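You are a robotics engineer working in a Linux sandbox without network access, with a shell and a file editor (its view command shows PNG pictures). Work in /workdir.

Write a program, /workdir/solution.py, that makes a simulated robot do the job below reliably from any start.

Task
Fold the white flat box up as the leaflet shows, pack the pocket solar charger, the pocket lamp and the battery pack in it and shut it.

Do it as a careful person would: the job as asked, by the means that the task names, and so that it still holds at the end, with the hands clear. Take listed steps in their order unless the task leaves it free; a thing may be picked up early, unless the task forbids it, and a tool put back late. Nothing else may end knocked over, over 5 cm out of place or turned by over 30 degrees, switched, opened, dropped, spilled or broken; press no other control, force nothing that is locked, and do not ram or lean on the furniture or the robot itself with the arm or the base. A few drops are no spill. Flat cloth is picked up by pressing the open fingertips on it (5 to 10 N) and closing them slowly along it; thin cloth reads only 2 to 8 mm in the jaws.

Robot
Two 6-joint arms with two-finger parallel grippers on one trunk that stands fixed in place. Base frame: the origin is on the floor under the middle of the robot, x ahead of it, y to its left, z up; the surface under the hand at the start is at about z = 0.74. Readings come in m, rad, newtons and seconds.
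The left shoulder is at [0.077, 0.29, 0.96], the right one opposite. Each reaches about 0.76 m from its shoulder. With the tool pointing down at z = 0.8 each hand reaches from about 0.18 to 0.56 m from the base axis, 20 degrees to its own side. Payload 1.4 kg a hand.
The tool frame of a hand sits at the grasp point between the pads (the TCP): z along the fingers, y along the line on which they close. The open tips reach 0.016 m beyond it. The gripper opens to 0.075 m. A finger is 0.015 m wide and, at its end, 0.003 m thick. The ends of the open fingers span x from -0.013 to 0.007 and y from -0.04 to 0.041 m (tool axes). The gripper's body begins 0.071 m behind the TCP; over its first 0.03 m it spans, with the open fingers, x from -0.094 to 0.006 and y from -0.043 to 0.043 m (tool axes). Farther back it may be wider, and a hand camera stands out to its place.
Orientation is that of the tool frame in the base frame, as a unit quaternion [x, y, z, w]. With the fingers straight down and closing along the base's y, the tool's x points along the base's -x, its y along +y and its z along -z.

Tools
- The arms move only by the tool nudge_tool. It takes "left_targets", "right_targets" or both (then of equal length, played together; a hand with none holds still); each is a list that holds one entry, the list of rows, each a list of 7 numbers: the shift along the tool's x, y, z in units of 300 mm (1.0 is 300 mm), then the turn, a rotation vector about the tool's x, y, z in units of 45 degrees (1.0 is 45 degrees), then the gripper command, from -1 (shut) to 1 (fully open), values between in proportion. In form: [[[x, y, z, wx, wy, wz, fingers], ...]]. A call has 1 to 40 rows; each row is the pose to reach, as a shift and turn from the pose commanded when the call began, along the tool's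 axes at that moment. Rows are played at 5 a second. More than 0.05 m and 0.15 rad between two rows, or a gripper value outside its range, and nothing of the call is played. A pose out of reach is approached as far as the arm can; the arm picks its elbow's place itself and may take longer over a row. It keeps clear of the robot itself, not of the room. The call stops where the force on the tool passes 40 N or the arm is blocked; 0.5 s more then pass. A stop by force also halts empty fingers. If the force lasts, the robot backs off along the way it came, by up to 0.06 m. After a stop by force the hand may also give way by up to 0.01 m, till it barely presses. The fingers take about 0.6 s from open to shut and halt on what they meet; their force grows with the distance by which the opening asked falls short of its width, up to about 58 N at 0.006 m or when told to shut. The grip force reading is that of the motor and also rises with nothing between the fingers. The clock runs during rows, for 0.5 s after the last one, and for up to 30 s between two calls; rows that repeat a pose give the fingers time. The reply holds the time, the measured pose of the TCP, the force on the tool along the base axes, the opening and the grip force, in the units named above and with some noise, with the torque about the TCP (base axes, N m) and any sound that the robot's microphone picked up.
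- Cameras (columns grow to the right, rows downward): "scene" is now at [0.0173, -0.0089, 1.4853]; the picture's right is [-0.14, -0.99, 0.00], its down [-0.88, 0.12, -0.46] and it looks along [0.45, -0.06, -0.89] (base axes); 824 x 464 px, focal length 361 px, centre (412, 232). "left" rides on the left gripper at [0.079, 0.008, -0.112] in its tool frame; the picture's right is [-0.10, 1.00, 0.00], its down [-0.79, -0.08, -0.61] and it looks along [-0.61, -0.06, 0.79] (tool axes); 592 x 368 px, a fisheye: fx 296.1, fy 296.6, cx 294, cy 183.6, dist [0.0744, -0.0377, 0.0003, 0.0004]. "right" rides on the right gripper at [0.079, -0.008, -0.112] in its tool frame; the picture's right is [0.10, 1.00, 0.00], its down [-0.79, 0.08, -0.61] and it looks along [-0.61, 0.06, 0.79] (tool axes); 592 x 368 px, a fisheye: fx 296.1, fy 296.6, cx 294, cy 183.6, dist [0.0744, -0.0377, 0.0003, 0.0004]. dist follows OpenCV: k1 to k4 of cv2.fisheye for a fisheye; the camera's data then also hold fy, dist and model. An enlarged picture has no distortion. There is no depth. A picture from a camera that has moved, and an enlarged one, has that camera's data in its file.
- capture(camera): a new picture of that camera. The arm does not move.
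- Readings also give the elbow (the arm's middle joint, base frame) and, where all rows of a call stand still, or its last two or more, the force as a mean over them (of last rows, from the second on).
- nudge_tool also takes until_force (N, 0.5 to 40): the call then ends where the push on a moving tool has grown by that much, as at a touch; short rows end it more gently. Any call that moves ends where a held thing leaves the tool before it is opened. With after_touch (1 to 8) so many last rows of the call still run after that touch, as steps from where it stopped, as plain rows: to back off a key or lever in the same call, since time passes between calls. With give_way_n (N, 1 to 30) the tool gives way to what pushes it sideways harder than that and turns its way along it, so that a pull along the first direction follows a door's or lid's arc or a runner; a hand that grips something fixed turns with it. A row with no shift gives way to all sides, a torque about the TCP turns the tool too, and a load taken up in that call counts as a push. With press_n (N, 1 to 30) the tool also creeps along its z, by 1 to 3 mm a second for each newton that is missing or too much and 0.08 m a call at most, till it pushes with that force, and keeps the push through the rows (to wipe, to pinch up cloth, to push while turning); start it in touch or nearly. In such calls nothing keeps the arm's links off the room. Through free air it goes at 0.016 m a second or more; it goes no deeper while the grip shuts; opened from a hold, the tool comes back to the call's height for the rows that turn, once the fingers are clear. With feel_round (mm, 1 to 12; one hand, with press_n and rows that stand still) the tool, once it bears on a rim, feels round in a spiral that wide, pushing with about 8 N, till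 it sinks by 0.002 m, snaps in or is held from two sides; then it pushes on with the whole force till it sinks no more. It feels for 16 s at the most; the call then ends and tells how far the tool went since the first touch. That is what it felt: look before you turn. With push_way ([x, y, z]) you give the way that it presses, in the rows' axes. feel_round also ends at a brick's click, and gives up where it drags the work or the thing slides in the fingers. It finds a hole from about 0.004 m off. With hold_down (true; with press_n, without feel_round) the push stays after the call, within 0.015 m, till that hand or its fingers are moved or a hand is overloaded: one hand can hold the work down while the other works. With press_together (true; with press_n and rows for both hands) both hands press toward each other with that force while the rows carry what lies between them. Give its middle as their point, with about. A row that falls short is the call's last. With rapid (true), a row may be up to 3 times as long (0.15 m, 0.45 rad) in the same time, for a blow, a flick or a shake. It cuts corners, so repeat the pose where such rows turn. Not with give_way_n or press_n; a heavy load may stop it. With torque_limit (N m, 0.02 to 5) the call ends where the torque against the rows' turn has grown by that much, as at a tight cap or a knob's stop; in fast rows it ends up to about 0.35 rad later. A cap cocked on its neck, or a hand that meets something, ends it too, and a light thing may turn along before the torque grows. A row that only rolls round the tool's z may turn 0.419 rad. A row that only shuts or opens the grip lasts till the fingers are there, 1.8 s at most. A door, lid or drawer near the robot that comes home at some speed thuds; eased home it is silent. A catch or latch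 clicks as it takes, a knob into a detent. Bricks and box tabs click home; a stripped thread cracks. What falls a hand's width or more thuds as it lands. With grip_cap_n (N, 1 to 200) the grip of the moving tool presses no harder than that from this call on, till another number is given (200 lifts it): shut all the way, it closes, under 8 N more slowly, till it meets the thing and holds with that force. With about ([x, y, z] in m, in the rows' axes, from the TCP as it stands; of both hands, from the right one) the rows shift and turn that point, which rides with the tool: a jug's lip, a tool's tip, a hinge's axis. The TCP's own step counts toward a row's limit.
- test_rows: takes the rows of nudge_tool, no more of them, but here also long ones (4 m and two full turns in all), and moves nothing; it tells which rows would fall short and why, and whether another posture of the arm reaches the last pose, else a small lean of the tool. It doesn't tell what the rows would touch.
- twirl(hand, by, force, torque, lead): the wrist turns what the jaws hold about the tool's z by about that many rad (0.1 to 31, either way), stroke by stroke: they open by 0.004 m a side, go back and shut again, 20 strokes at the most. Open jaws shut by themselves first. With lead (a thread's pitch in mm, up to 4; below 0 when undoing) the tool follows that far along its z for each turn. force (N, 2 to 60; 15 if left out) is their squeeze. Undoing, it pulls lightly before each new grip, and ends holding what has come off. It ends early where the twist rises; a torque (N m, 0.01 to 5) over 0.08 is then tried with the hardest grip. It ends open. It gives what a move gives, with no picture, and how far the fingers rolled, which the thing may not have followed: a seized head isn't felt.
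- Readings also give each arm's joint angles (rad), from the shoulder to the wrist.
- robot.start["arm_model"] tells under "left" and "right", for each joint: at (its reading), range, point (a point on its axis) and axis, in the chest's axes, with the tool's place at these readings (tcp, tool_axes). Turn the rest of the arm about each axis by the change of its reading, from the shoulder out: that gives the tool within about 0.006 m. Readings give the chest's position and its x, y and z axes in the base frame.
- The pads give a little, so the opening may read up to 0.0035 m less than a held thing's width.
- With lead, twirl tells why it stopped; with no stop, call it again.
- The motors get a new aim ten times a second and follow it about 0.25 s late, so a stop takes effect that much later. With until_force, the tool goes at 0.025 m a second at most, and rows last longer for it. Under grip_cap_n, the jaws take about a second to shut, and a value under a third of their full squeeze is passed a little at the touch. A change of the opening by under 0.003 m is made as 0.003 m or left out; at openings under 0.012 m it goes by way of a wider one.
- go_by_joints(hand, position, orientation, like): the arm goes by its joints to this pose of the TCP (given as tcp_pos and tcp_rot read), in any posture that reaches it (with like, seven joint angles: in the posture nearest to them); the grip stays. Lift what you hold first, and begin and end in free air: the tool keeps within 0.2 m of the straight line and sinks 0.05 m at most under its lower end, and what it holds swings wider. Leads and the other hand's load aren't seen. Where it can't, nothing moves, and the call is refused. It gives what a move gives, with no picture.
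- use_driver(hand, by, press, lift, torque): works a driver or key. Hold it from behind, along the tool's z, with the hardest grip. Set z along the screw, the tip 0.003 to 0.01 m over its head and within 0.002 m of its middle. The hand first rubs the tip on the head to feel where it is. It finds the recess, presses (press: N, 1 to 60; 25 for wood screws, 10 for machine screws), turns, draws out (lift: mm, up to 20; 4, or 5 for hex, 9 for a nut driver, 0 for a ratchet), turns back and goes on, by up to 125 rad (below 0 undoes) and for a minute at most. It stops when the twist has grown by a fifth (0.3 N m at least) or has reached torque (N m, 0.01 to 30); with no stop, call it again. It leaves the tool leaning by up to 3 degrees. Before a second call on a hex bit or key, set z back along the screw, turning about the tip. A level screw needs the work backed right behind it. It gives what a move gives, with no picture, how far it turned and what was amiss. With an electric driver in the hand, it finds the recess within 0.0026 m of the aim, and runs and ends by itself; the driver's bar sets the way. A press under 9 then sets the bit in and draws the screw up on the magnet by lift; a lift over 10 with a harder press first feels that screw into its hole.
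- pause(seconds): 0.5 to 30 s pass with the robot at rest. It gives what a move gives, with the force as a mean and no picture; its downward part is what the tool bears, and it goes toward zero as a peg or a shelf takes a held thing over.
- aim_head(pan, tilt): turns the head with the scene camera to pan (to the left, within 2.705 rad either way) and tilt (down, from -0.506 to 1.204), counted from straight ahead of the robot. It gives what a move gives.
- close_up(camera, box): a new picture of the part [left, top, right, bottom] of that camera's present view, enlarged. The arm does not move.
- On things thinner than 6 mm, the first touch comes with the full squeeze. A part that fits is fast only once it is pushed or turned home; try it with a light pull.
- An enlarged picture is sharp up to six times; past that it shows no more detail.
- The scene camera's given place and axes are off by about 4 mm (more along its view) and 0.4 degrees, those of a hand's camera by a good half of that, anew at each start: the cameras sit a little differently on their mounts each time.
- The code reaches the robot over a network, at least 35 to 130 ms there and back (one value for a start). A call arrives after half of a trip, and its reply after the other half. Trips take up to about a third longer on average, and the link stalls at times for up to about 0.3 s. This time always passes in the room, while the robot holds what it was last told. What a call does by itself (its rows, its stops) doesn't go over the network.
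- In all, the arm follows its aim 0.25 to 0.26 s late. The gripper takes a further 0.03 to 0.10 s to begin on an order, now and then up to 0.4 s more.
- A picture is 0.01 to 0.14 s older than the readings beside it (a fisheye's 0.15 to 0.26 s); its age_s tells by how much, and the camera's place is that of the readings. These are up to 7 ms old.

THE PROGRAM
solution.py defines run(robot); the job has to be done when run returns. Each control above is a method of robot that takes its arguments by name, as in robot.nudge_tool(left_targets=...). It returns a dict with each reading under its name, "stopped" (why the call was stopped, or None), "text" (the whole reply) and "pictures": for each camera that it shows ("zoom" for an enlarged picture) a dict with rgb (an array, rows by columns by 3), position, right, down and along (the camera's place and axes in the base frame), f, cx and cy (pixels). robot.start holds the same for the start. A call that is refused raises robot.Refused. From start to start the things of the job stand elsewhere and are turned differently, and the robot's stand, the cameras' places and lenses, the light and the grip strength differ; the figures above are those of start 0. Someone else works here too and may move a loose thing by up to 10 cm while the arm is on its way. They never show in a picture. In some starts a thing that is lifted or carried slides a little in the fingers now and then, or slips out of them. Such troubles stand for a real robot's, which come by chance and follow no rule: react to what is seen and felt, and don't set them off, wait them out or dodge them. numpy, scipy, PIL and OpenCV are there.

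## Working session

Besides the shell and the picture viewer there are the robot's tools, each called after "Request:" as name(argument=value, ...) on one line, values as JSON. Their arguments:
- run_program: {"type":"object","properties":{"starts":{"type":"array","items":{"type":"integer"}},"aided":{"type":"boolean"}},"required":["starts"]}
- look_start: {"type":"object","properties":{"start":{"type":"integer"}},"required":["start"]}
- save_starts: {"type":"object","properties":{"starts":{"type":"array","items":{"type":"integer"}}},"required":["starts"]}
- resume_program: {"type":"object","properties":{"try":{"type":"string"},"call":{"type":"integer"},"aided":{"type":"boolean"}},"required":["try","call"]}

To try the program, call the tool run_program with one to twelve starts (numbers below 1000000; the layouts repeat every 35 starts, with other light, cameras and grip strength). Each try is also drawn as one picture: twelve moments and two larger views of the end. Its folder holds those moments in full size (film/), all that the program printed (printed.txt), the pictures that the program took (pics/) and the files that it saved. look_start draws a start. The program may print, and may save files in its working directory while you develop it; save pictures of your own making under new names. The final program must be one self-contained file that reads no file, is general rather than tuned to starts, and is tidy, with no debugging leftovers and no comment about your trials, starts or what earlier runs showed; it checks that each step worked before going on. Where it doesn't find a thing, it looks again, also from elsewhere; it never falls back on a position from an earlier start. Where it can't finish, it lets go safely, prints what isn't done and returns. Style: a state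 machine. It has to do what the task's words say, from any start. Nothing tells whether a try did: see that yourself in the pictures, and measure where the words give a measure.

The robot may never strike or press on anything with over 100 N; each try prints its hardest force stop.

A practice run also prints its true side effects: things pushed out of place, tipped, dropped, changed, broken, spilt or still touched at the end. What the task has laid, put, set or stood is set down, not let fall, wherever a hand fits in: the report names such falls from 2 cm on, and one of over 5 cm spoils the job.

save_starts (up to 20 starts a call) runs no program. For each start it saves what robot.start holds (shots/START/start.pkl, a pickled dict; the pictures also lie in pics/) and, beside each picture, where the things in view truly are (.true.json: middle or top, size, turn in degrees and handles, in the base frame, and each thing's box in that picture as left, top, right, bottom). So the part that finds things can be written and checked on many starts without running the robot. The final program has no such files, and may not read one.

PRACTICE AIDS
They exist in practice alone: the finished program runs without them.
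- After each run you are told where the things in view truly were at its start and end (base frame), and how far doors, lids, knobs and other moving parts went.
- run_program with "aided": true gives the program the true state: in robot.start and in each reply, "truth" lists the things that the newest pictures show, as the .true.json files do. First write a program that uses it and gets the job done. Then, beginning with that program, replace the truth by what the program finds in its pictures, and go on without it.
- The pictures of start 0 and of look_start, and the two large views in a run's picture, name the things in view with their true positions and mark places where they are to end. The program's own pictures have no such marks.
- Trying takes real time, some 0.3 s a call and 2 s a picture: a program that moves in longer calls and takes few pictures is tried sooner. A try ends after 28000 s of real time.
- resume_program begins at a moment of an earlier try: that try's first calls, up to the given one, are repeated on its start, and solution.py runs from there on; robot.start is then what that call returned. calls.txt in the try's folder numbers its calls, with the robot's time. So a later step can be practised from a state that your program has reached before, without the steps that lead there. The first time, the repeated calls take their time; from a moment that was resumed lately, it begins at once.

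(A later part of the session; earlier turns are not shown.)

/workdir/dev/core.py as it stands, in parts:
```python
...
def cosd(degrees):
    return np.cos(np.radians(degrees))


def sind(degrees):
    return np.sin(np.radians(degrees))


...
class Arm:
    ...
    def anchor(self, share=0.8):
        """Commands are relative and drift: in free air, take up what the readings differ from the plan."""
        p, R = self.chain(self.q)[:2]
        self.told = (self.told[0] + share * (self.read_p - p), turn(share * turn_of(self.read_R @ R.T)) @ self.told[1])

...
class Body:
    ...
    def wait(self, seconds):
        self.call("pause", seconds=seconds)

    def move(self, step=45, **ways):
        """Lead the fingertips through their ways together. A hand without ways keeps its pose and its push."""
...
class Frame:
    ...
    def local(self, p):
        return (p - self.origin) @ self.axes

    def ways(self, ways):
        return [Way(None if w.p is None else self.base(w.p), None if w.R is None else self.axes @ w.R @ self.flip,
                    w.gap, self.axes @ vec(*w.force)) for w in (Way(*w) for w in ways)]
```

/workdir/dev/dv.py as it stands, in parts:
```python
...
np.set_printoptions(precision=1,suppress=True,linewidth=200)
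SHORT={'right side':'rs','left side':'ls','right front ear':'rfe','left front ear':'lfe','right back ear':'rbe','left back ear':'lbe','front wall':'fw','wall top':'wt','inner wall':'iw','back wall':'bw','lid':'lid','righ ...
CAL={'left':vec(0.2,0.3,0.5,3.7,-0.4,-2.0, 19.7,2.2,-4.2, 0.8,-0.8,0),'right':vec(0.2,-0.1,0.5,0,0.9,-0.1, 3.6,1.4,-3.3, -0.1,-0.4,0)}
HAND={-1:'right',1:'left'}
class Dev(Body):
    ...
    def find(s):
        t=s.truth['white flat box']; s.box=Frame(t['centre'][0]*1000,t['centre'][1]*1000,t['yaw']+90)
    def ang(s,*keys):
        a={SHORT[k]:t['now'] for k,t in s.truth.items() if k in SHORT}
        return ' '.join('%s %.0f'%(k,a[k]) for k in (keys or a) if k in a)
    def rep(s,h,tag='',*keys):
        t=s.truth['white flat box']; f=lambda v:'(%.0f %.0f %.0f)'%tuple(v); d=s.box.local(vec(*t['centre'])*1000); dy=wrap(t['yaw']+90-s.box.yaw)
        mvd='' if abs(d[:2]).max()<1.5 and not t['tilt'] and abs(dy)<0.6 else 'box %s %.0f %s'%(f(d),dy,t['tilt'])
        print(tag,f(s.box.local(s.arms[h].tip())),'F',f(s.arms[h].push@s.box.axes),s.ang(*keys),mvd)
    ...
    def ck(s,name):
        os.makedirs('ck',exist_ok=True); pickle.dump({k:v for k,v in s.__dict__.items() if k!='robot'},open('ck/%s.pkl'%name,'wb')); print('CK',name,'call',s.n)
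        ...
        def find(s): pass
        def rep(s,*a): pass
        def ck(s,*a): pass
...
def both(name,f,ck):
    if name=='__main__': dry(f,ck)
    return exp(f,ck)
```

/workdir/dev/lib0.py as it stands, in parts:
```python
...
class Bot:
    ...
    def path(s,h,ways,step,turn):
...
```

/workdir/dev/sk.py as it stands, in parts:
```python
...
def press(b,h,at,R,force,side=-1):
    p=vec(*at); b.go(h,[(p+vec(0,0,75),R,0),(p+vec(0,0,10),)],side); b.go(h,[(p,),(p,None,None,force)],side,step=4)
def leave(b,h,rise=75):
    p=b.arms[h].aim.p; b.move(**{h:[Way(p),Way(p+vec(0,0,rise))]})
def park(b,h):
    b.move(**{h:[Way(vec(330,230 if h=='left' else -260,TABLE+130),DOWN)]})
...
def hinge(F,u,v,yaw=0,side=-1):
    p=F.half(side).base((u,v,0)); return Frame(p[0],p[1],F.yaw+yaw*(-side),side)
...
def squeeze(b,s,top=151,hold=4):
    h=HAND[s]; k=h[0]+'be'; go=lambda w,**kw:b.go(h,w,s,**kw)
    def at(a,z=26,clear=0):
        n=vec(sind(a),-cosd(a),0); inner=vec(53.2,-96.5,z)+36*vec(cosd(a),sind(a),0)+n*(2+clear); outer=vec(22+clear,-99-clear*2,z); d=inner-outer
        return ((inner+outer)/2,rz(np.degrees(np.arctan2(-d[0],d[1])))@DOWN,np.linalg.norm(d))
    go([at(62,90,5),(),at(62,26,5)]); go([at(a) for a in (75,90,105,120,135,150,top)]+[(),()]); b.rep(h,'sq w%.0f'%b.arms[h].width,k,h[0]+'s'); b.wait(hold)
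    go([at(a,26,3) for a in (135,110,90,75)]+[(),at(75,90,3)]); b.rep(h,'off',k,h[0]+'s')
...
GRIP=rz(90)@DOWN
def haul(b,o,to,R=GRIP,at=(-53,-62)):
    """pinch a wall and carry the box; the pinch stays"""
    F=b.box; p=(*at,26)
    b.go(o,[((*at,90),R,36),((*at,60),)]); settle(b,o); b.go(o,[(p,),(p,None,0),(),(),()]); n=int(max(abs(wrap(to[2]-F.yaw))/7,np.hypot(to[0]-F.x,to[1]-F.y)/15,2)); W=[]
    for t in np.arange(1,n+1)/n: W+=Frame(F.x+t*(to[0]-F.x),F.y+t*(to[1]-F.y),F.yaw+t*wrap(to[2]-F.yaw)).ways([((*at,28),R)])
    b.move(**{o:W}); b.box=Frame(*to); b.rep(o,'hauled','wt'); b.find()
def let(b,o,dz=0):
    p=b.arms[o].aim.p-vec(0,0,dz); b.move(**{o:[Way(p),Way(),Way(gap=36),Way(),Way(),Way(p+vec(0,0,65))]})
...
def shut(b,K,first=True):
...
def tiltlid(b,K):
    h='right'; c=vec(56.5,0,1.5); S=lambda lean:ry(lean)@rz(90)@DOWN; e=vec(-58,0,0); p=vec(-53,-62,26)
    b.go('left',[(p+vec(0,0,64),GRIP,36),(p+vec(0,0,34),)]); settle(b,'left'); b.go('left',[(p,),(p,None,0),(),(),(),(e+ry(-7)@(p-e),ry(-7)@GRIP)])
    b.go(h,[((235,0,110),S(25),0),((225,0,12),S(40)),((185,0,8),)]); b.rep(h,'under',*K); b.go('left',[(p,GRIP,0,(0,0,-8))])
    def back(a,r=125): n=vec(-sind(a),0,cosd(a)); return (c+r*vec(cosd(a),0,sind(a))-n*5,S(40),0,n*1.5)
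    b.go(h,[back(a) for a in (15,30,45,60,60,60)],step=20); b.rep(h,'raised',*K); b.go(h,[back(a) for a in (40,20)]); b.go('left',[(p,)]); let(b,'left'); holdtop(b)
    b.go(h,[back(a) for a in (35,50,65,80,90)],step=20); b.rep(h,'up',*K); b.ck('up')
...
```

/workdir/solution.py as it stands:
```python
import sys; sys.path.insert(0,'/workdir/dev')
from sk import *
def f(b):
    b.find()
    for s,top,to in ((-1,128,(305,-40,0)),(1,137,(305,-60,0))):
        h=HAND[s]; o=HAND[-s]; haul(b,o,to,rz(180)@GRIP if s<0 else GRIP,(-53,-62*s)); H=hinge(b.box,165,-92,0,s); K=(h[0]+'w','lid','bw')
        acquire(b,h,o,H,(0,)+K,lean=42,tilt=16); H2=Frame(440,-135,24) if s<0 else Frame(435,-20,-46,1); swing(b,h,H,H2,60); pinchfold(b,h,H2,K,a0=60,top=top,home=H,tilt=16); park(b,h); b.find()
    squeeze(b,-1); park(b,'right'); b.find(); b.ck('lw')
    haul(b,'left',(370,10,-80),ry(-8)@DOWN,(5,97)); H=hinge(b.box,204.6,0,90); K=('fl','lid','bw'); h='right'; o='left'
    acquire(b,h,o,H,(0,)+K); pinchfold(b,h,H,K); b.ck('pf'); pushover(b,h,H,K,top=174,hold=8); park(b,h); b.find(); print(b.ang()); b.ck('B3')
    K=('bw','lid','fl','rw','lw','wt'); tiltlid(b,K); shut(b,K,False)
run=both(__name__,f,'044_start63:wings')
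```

View /workdir/pics/a.png

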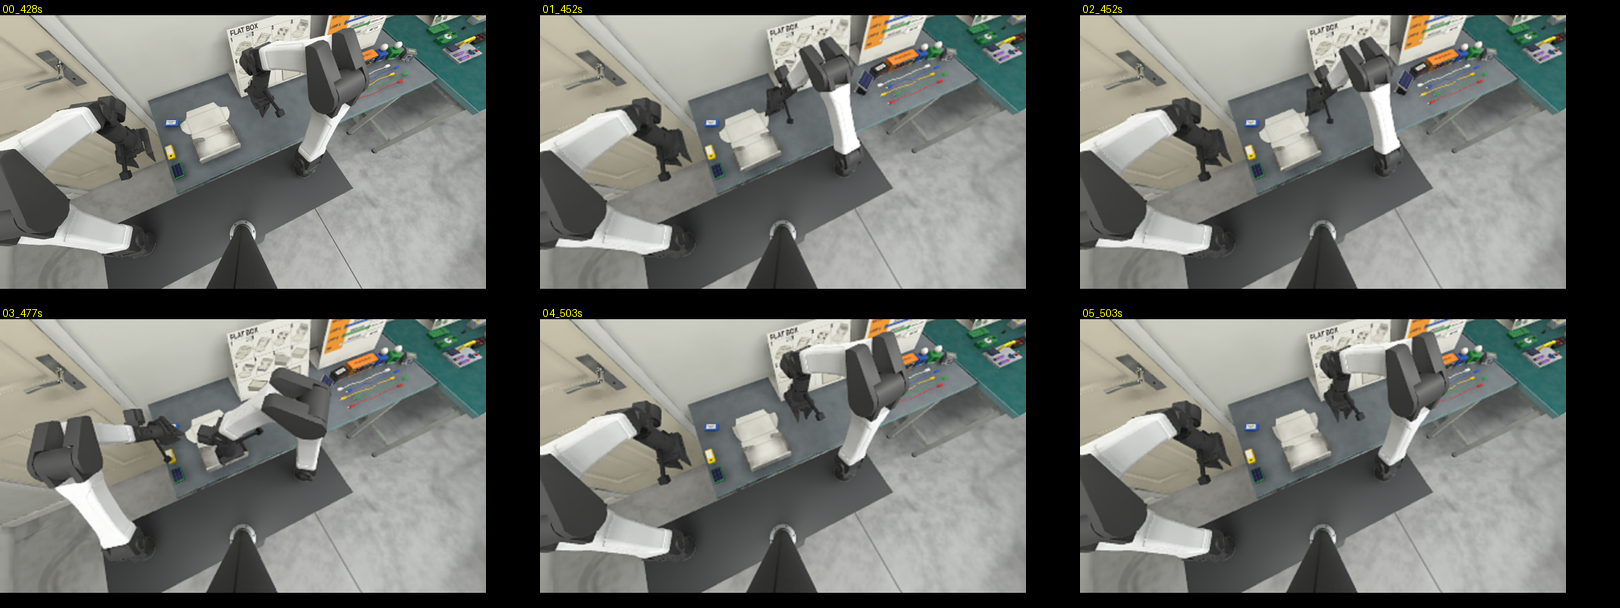

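```bash
cd /workdir; cat >> dev/sk.py <<'E'
def acquire(b,h,o,H,K,flip=0,tilt=0,lift=28,lean=42):
    go=lambda w,**kw:b.move(**{h:H.ways(w)},**kw); R=lambda lean:rx(lean)@ry(-tilt)@rz(flip)@DOWN; p0=b.arms[o].aim.p; zh=lift-3
    b.move(**{o:[Way(p0+vec(0,0,lift))],h:H.ways([((0,-60,90),R(20),54),((0,-58,zh),R(lean))])})
    for i in range(2):
        for a in b.arms.values(): a.anchor()
        b.move(left=[Way()],right=[Way()])
    go([((0,-12,zh),)],step=12); b.rep(h,'in',*K)
    go([(None,None,g) for g in (40,28,16,0,0,0,0,0)]); b.rep(h,'w%.1f'%b.arms[h].width,*K)
    b.move(**{o:[Way(p0-vec(0,0,2))],h:H.ways([((0,-16*sind(lean),1.5+16*cosd(lean)),)])},step=8); let(b,o); park(b,o)
def pinchfold(b,h,H,K,a0=48,top=112,tilt=0,flip=0):
    go=lambda w,**kw:b.move(**{h:H.ways(w)},**kw); R=lambda lean:rx(lean)@ry(-tilt)@rz(flip)@DOWN; rp=16
    at=lambda a,g=0,F=2:((0,-rp*cosd(a),1.5+rp*sind(a)),R(90-a),g,(0,0,-F))
    go([at(a) for a in (60,75,90,90)]); rp=H.local(b.arms[h].tip())[2]-1; b.rep(h,'rp%.0f w%.1f'%(rp,b.arms[h].width),*K)
    go([at(a) for a in (100,top,top)]); b.wait(2); b.rep(h,'top',*K)
    rest=.62*(top-12)+3; go([at(a,0,1) for a in np.linspace(top,rest,4)[1:]]+[at(rest,0,0),at(rest,30,0),(),((0,-rp*cosd(rest)-12,55),)]); b.rep(h,'off',*K)
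def pushover(b,h,H,K,top=158,N=28,tilt=0,flip=0,hold=5,vi=50,r=22):
    go=lambda w,**kw:b.move(**{h:H.ways(w)},**kw); I=vec(0,vi,3)
    def at(o,F=N,dz=0):
        d=I-vec(0,*o); lam=np.degrees(np.arctan2(-d[2],d[1])); return ((I+vec(0,*o))/2+vec(0,0,dz),rx(-lam)@ry(-tilt)@rz(flip)@DOWN,np.linalg.norm(d),(0,0,-F))
    arc=lambda a:(-r*cosd(a)-1.5*sind(a),1.5+r*sind(a)-1.5*cosd(a))
    go([at((-24,14),0,50),at((-24,14),0,8)]); go([at((-24,14),0),at((-24,14))],step=5)
    go([at((-17,16))]+[at(arc(a)) for a in (75,90,105)]+[at(arc(a)) for a in [*np.linspace(105,top,5)[1:],top,top]]); b.rep(h,'over w%.0f'%b.arms[h].width,*K); b.wait(hold)
    go([at(arc(a)) for a in (110,85,60,60)]+[at(arc(60),0),at(arc(60),0,70)]); b.rep(h,'off',*K)
E
cat > dev/e44.py <<'E'
import sys; sys.path.insert(0,'/workdir/dev')
from sk import *
def f(b):
    b.find(); press(b,'left',(-15,60,3),rx(-15)@DOWN,(0,0,-12)); squeeze(b,-1); leave(b,'left'); park(b,'left'); park(b,'right'); b.find()
    for s,top,to in ((-1,128,(305,-50,0)),(1,140,(305,-60,0))):
        h=HAND[s]; o=HAND[-s]; haul(b,o,to,rz(180)@GRIP if s<0 else GRIP,(-53,-62*s)); H=hinge(b.box,165,-92,0,s); K=(h[0]+'w','lid','bw')
        acquire(b,h,o,H,K,tilt=16); pinchfold(b,h,H,K,tilt=16); pushover(b,h,H,K,top=top,tilt=16); park(b,h); b.find()
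    b.ck('lw')
    haul(b,'left',(370,10,-80),ry(-8)@DOWN,(5,97)); H=hinge(b.box,204.6,0,90); K=('fl','lid','bw'); h='right'; o='left'
    acquire(b,h,o,H,K); pinchfold(b,h,H,K); b.ck('pf'); pushover(b,h,H,K,top=174,hold=8); park(b,h); b.find(); print(b.ang()); b.ck('B3')
    if b.truth['right back ear']['now']<85 and b.__class__.__name__=='Dev': return
    K=('bw','lid','rw','lw'); tiltlid(b,K); shut(b,K,False)
run=both(__name__,f,'044_start63:wings')
E
python3 dev/e44.py 2>&1 | grep -v "qe\|panel"; cp dev/e44.py solution.py
```

```text
TROUBLE after call 240 the left hand cannot reach [470.   3. 753.]
dry end 240 seconds 88.8
```

```bash
cd /workdir; ls dev; wc -l dev/core.py dev/dv.py dev/sk.py dev/ik.py dev/e44.py; cat dev/core.py
```

```text
__pycache__
bot1.py
bot2.py
c1.py
cal1.py
cal2.py
cal3.py
chk.py
ck
core.py
dv.py
e1.py
e10.py
e11.py
e12.py
e13.py
e14.py
e15.py
e16.py
e17.py
e18.py
e19.py
e2.py
e20.py
e21.py
e22.py
e23.py
e24.py
e25.py
e26.py
e27.py
e28.py
e29.py
e3.py
e30.py
e31.py
e32.py
e33.py
e34.py
e35.py
e36.py
e37.py
e38.py
e39.py
e4.py
e40.py
e41.py
e42.py
e43.py
e44.py
e5.py
e6.py
e7.py
e8.py
e9.py
fric.py
g1.py
geo.py
ik.py
kin0.py
lib0.py
model0.py
mont.py
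plan1.py
plan2.py
qerr.py
rays.py
rays2.py
reach.py
rect.py
sk.py
stiff.py
survey.py
  257 dev/core.py
   75 dev/dv.py
  177 dev/sk.py
   23 dev/ik.py
   13 dev/e44.py
  545 total
import re
from collections import namedtuple

import cv2
import numpy as np
from scipy.spatial.transform import Rotation

TABLE = 740.0
HANDS = ("left", "right")
OTHER = {"left": "right", "right": "left"}


def vec(*a):
    return np.array(a, float)


def unit(v):
    return np.asarray(v, float) / np.linalg.norm(v)


def turn(rotvec):
    return cv2.Rodrigues(np.asarray(rotvec, float))[0]


def turn_of(matrix):
    return Rotation.from_matrix(matrix).as_rotvec()


def rx(degrees):
    return turn([np.radians(degrees), 0, 0])


def ry(degrees):
    return turn([0, np.radians(degrees), 0])


def rz(degrees):
    return turn([0, 0, np.radians(degrees)])


def cosd(degrees):
    return np.cos(np.radians(degrees))


def sind(degrees):
    return np.sin(np.radians(degrees))


def wrap(degrees):
    return (degrees + 180) % 360 - 180


DOWN = np.diag([-1.0, 1.0, -1.0])
MIRROR = np.diag([1.0, -1.0, 1.0])
TIP = vec(0, 0, 16)

Way = namedtuple("Way", "p R gap force", defaults=(None, None, None, (0, 0, 0)))


class Trouble(Exception):
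    """A step did not go as planned."""


class Arm:
    """One arm: its kinematics, what it was last told, and what it last read."""

    JOINTS = [0, 1, 3, 4, 5, 6]
    STIFFNESS = vec(80, 80, 80, 10, 10, 10) * 1000
    FRICTION = vec(3.5, 5, 3, 3.5, 4, 3.5) / 1000

    def __init__(self, name, start):
        model = start["arm_model"][name]
        chest = np.array(start["chest position"]) * 1000
        self.name = name
        self.home = np.array(model["at"])[self.JOINTS]
        self.points = np.array(model["point"])[self.JOINTS] * 1000 + chest
        self.axes = np.array([unit(a) for a in np.array(model["axis"])[self.JOINTS]])
        self.limits = np.array(model["range"])[self.JOINTS]
        self.tcp = np.array(model["tcp"]) * 1000 + chest
        u, _, v = np.linalg.svd(np.array(model["tool_axes"]).T)
        self.tool = u @ v
        self.errors = np.zeros(18)
        self.read(start)
        self.gap = self.width
        self.restart()

    def read(self, reply):
        self.read_p = np.array(reply[self.name + "_tcp_pos"]) * 1000
        self.read_R = Rotation.from_quat(reply[self.name + "_tcp_rot"]).as_matrix()
        self.read_q = np.array(reply[self.name + "_joint angles"])[self.JOINTS]
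        self.push = -np.array(reply[self.name + "_ft_force"])
        self.width = reply[self.name + "_grip_width"] * 1000

    def restart(self):
        """Take the measured pose as the commanded one, as the robot does after a stop."""
        self.told = (self.read_p, self.read_R)
        self.q = self.joints()
        self.heading = np.zeros(6)
        self.aim = Way(*self.true_tip(self.q), self.gap, np.zeros(3))

    def anchor(self, share=0.8):
        """Commands are relative and drift: in free air, take up what the readings differ from the plan."""
        p, R = self.chain(self.q)[:2]
        self.told = (self.told[0] + share * (self.read_p - p), turn(share * turn_of(self.read_R @ R.T)) @ self.told[1])

    def chain(self, q):
        R, t, points, axes = np.eye(3), np.zeros(3), [], []
        for point, axis, angle in zip(self.points, self.axes, q - self.home):
            points.append(R @ point + t)
            axes.append(R @ axis)
            step = turn(axis * angle)
            t, R = t + R @ (point - step @ point), R @ step
        return R @ self.tcp + t, R @ self.tool, np.array(points), np.array(axes)

    def inverse(self, p, R, q, offset=0):
        for _ in range(40):
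            at, facing, points, axes = self.chain(q + offset)
            miss = np.r_[p - at, 200 * turn_of(R @ facing.T)]
            if np.linalg.norm(miss) < 0.02:
                break
            J = np.r_[np.cross(axes, at - points).T, 200 * axes.T]
            step = np.linalg.solve(J.T @ J + 10 * np.eye(6), J.T @ miss)
            q = np.clip(q + step * min(1, 0.4 / abs(step).max()), *self.limits.T)
        return q, np.linalg.norm(miss)

    def joints(self):
        return self.inverse(self.read_p, self.read_R, self.read_q)[0]

    def true_tip(self, q, errors=None):
        e = self.errors if errors is None else errors
        p, R = self.chain(q + e[:6])[:2]
        mount, foot = turn(e[9:12]), self.points[0]
        return foot + e[6:9] + mount @ (p + R @ TIP - foot), mount @ R

    def tip(self):
        return self.true_tip(self.joints())[0]

    def solve(self, p, R, q):
        e = self.errors
        mount, foot = turn(e[9:12]), self.points[0]
        return self.inverse(foot + mount.T @ (p - R @ TIP - e[6:9] - foot), mount.T @ R, q, e[:6])

    def plan(self, ways, step):
        """Commands (TCP position, rotation, opening) that lead the fingertip through the ways."""
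        commands, last, q, heading = [], self.aim, self.q, self.heading
        for way in ways:
            way = Way(*(np.asarray(old if new is None else new, float) for old, new in zip(last, way)))
            spin = turn_of(last.R.T @ way.R)
            n = int(np.ceil(max(np.linalg.norm(way.p - last.p) / step, np.linalg.norm(spin) / 0.135,
                                np.linalg.norm(way.force - last.force) / 5, 1) - 1e-9))
            for share in np.arange(1, n + 1) / n:
                p, force = last.p + share * (way.p - last.p), last.force + share * (way.force - last.force)
                before = q
                q, miss = self.solve(p, last.R @ turn(spin * share), q)
                if miss > 6:
                    raise Trouble("the %s hand cannot reach %s" % (self.name, p.round()))
                heading = np.clip(heading + (q - before) / self.FRICTION, -1, 1)
                at, R, points, axes = self.chain(q)
                lead = np.cross(axes, at + R @ TIP - points) @ force / self.STIFFNESS + heading * self.FRICTION
                commands.append((*self.chain(np.clip(q + lead, *self.limits.T))[:2], float(way.gap)))
            last = way
        return commands, (last, q, heading)

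    def rows(self, commands):
        p, R = self.told
        return [[*map(float, R.T @ (q - p) / 300), *map(float, turn_of(R.T @ S) / (np.pi / 4)),
                 float(np.clip(gap / 37.5 - 1, -1, 1))] for q, S, gap in commands]


def between(a, b, share):
    return a[0] + share * (b[0] - a[0]), a[1] @ turn(share * turn_of(a[1].T @ b[1])), b[2]


def strides(a, b):
    return int(np.ceil(max(np.linalg.norm(b[0] - a[0]) / 49, np.linalg.norm(turn_of(a[1].T @ b[1])) / 0.148, 1)))


class Body:
    """Both arms behind one interface."""

    def __init__(self, robot):
        self.robot = robot
        self.arms = {h: Arm(h, robot.start) for h in HANDS}
        self.heard = ""

    def call(self, name, **arguments):
        reply = getattr(self.robot, name)(**arguments)
        if "left_tcp_pos" in reply:
            for arm in self.arms.values():
                arm.read(reply)
        self.heard += " ".join(line for line in reply["text"].split("\n") if "click" in line)
        return reply

    def wait(self, seconds):
        self.call("pause", seconds=seconds)

    def move(self, step=45, **ways):
        """Lead the fingertips through their ways together. A hand without ways keeps its pose and its push."""
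        plans = {h: self.arms[h].plan(w, step) for h, w in ways.items() if w}
        count = max(len(commands) for commands, _ in plans.values())
        standing = {h: (*arm.told, arm.gap) for h, arm in self.arms.items()}
        todo = {h: plans[h][0] + plans[h][0][-1:] * (count - len(plans[h][0])) for h in plans}
        stops = 0
        while count:
            rows, origin = {h: [] for h in todo}, []
            last = {h: self.arms[h].told for h in todo}
            for i in range(count):
                n = max(strides(last[h], todo[h][i]) for h in todo)
                far = max(np.linalg.norm(turn_of(self.arms[h].told[1].T @ todo[h][i][1])) for h in todo)
                if origin and (len(origin) + n > 40 or far > 2.9):
                    break
                for h in todo:
                    rows[h] += [between(last[h], todo[h][i], k / n) for k in range(1, n + 1)]
                    last[h] = todo[h][i]
                origin += [i] * n
            reply = self.call("nudge_tool", **{h + "_targets": [self.arms[h].rows(rows[h])] for h in rows})
            done = origin[-1] + 1
            for h in rows:
                self.arms[h].told, self.arms[h].gap = last[h][:2], last[h][2]
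            if reply["stopped"] or "out of reach" in reply["text"]:
                why = reply["stopped"] or reply["text"].split("out of reach")[1].split("\n")[0]
                stops += 1
                if not reply["stopped"] or "blocked" in why or stops > 2:
                    for arm in self.arms.values():
                        arm.restart()
                    raise Trouble(why)
                row = re.search(r"row (\d+)", why)
                done = origin[min(int(row.group(1)), len(origin)) - 1] if row else done - 1
                for h, arm in self.arms.items():
                    arm.told = (arm.read_p, arm.read_R)
                    todo.setdefault(h, [standing[h]] * count)
            todo, count = {h: commands[done:] for h, commands in todo.items()}, count - done
        for h, (_, state) in plans.items():
            self.arms[h].aim, self.arms[h].q, self.arms[h].heading = state


class Frame:
    """A place on the table: x, y and the heading of the u axis. With side = 1, v is mirrored."""

    def __init__(self, x, y, yaw, side=-1):
        self.x, self.y, self.yaw, self.side = x, y, yaw, side
        self.origin = vec(x, y, TABLE)
        self.flip = MIRROR if side > 0 else np.eye(3)
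        self.axes = rz(yaw) @ self.flip

    def half(self, side):
        return Frame(self.x, self.y, self.yaw, side)

    def base(self, p):
        return self.origin + np.asarray(p, float) @ self.axes.T

    def local(self, p):
        return (p - self.origin) @ self.axes

    def ways(self, ways):
        return [Way(None if w.p is None else self.base(w.p), None if w.R is None else self.axes @ w.R @ self.flip,
                    w.gap, self.axes @ vec(*w.force)) for w in (Way(*w) for w in ways)]
```

```bash
cd /workdir; cat dev/dv.py; cat dev/e44.py
```

```text
import sys,os,pickle; sys.path.insert(0,'/workdir/dev')
from core import *
np.set_printoptions(precision=1,suppress=True,linewidth=200)
SHORT={'right side':'rs','left side':'ls','right front ear':'rfe','left front ear':'lfe','right back ear':'rbe','left back ear':'lbe','front wall':'fw','wall top':'wt','inner wall':'iw','back wall':'bw','lid':'lid','right lid wing':'rw','left lid wing':'lw','lid flap':'fl'}
CAL={'left':vec(0.2,0.3,0.5,3.7,-0.4,-2.0, 19.7,2.2,-4.2, 0.8,-0.8,0),'right':vec(0.2,-0.1,0.5,0,0.9,-0.1, 3.6,1.4,-3.3, -0.1,-0.4,0)}
HAND={-1:'right',1:'left'}
class Dev(Body):
    def __init__(s,robot):
        Body.__init__(s,robot); s.n=0; s.truth={}; s.note(robot.start); s.scene={k:v for k,v in robot.start['pictures']['scene'].items() if k!='rgb'}
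        for h,a in s.arms.items():
            c=CAL[h]; a.errors[:12]=np.r_[np.radians(c[:6]),c[6:9],np.radians(c[9:])]; a.restart()
        s.find()
    def note(s,r):
        for t in r.get('truth') or []: s.truth[t['name'].replace('white flat box ','')]=t
    def call(s,name,**kw):
        r=Body.call(s,name,**kw); s.n+=1; s.note(r)
        if r.get('stopped'): print(' STOP',s.n,r['stopped'][:90])
        for l in r['text'].split('\n'):
            if any(k in l.lower() for k in('click','sound','thud')): print(' TEXT',l[:200])
        return r
    def find(s):
        t=s.truth['white flat box']; s.box=Frame(t['centre'][0]*1000,t['centre'][1]*1000,t['yaw']+90)
    def ang(s,*keys):
        a={SHORT[k]:t['now'] for k,t in s.truth.items() if k in SHORT}
        return ' '.join('%s %.0f'%(k,a[k]) for k in (keys or a) if k in a)
    def rep(s,h,tag='',*keys):
        t=s.truth['white flat box']; f=lambda v:'(%.0f %.0f %.0f)'%tuple(v); d=s.box.local(vec(*t['centre'])*1000); dy=wrap(t['yaw']+90-s.box.yaw)
        mvd='' if abs(d[:2]).max()<1.5 and not t['tilt'] and abs(dy)<0.6 else 'box %s %.0f %s'%(f(d),dy,t['tilt'])
        print(tag,f(s.box.local(s.arms[h].tip())),'F',f(s.arms[h].push@s.box.axes),s.ang(*keys),mvd)
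    def go(s,h,ways,side=-1,step=45): s.move(step=step,**{h:s.box.half(side).ways(ways)})
    def look(s,half=170,at=(20,0,20)):
        c=s.scene; d=s.box.base(at)/1000-c['position']; z=d@c['along']; u=c['cx']+c['f']*(d@c['right'])/z; v=c['cy']+c['f']*(d@c['down'])/z
        hh=c['f']*half/1000/z; hw=hh*824/464; u=np.clip(u,hw,824-hw); v=np.clip(v,hh,464-hh)
        return s.call('close_up',camera='scene',box=[int(u-hw),int(v-hh),int(u+hw),int(v+hh)])
    def ck(s,name):
        os.makedirs('ck',exist_ok=True); pickle.dump({k:v for k,v in s.__dict__.items() if k!='robot'},open('ck/%s.pkl'%name,'wb')); print('CK',name,'call',s.n)
def exp(f,ck=None):
    def run(robot):
        if ck: b=Dev.__new__(Dev); b.__dict__.update(pickle.load(open('/workdir/runs/%s.pkl'%ck.replace(':','/ck/'),'rb'))); b.robot=robot
        else: b=Dev(robot)
        try: f(b)
        except Trouble as e: print('TROUBLE at call',b.n,e); b.look()
    return run
def tool(z,x):
    z=unit(z); x=unit(vec(*x)-z*(z@vec(*x))); return np.c_[x,np.cross(z,x),z]
def dry(f,ck=None,box=None):
    """plan only: reach, platform and arm-to-arm clearance"""
    from ik import posture,ARMS,ST
    class Dry(Dev):
        def call(s,name,**kw): return {'text':'','stopped':None}
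        def find(s): pass
        def rep(s,*a): pass
        def ck(s,*a): pass
        def move(s,step=45,**ways):
            path={}
            for h,w in ways.items():
                a=s.arms[h]; cmds,st=a.plan(w,step); a.aim,a.q,a.heading=st; path[h]=cmds; a.told=cmds[-1][:2]; a.gap=cmds[-1][2]
                a.read_p,a.read_R=a.chain(a.q)[:2]; a.read_q=a.q
            s.n+=1; n=max(map(len,path.values())); S={}; s.rows=getattr(s,'rows',0)+n+3
            for h,a in s.arms.items():
                c=path.get(h) or [(*a.told,0)]; c=c+c[-1:]*(n-len(c)); R=np.array([x[1] for x in c]); p=np.array([x[0] for x in c])+R@TIP
                q,m,E,P3,W,nn=posture(a,p,R); T=lambda *v:p+R@vec(*v)
                S[h]=np.stack([T(0,0,-30),T(-25,0,-85),T(-70,0,-85),T(-44,0,-130),T(85,0,-136),T(30,0,-136),W+nn*10,W-nn*45,P3,P3*.75+E*.25,P3*.5+E*.5,P3*.25+E*.75,E],1)
                rad=vec(14,38,38,33,17,10,34,34,42,36,40,45,60); low=S[h][...,2]-rad<915; x=np.where(low,S[h][...,0]-rad,999).min()
                if h in path and (m.min()<4 or x<175): print('  ! call',s.n,h,'margin %.0f x %.0f'%(m.min(),x),p[m.argmin()],np.degrees(q[m.argmin()]))
            d=(np.linalg.norm(S['left'][:,:,None]-S['right'][:,None],axis=-1)-rad-rad[:,None]).min()
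            if d<30: print('  ! call',s.n,'arms %.0f'%d)
    b=Dry.__new__(Dry); b.__dict__.update(pickle.load(open('/workdir/runs/%s.pkl'%ck.replace(':','/ck/'),'rb'))); Dev.find(b)
    if box: b.box=Frame(*box)
    try: f(b)
    except Trouble as e: print('TROUBLE after call',b.n,e)
    print('dry end',b.n,'seconds',b.rows/5)
def both(name,f,ck):
    if name=='__main__': dry(f,ck)
    return exp(f,ck)
import sys; sys.path.insert(0,'/workdir/dev')
from sk import *
def f(b):
    b.find(); press(b,'left',(-15,60,3),rx(-15)@DOWN,(0,0,-12)); squeeze(b,-1); leave(b,'left'); park(b,'left'); park(b,'right'); b.find()
    for s,top,to in ((-1,128,(305,-50,0)),(1,140,(305,-60,0))):
        h=HAND[s]; o=HAND[-s]; haul(b,o,to,rz(180)@GRIP if s<0 else GRIP,(-53,-62*s)); H=hinge(b.box,165,-92,0,s); K=(h[0]+'w','lid','bw')
        acquire(b,h,o,H,K,tilt=16); pinchfold(b,h,H,K,tilt=16); pushover(b,h,H,K,top=top,tilt=16); park(b,h); b.find()
    b.ck('lw')
    haul(b,'left',(370,10,-80),ry(-8)@DOWN,(5,97)); H=hinge(b.box,204.6,0,90); K=('fl','lid','bw'); h='right'; o='left'
    acquire(b,h,o,H,K); pinchfold(b,h,H,K); b.ck('pf'); pushover(b,h,H,K,top=174,hold=8); park(b,h); b.find(); print(b.ang()); b.ck('B3')
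    if b.truth['right back ear']['now']<85 and b.__class__.__name__=='Dev': return
    K=('bw','lid','rw','lw'); tiltlid(b,K); shut(b,K,False)
run=both(__name__,f,'044_start63:wings')
```

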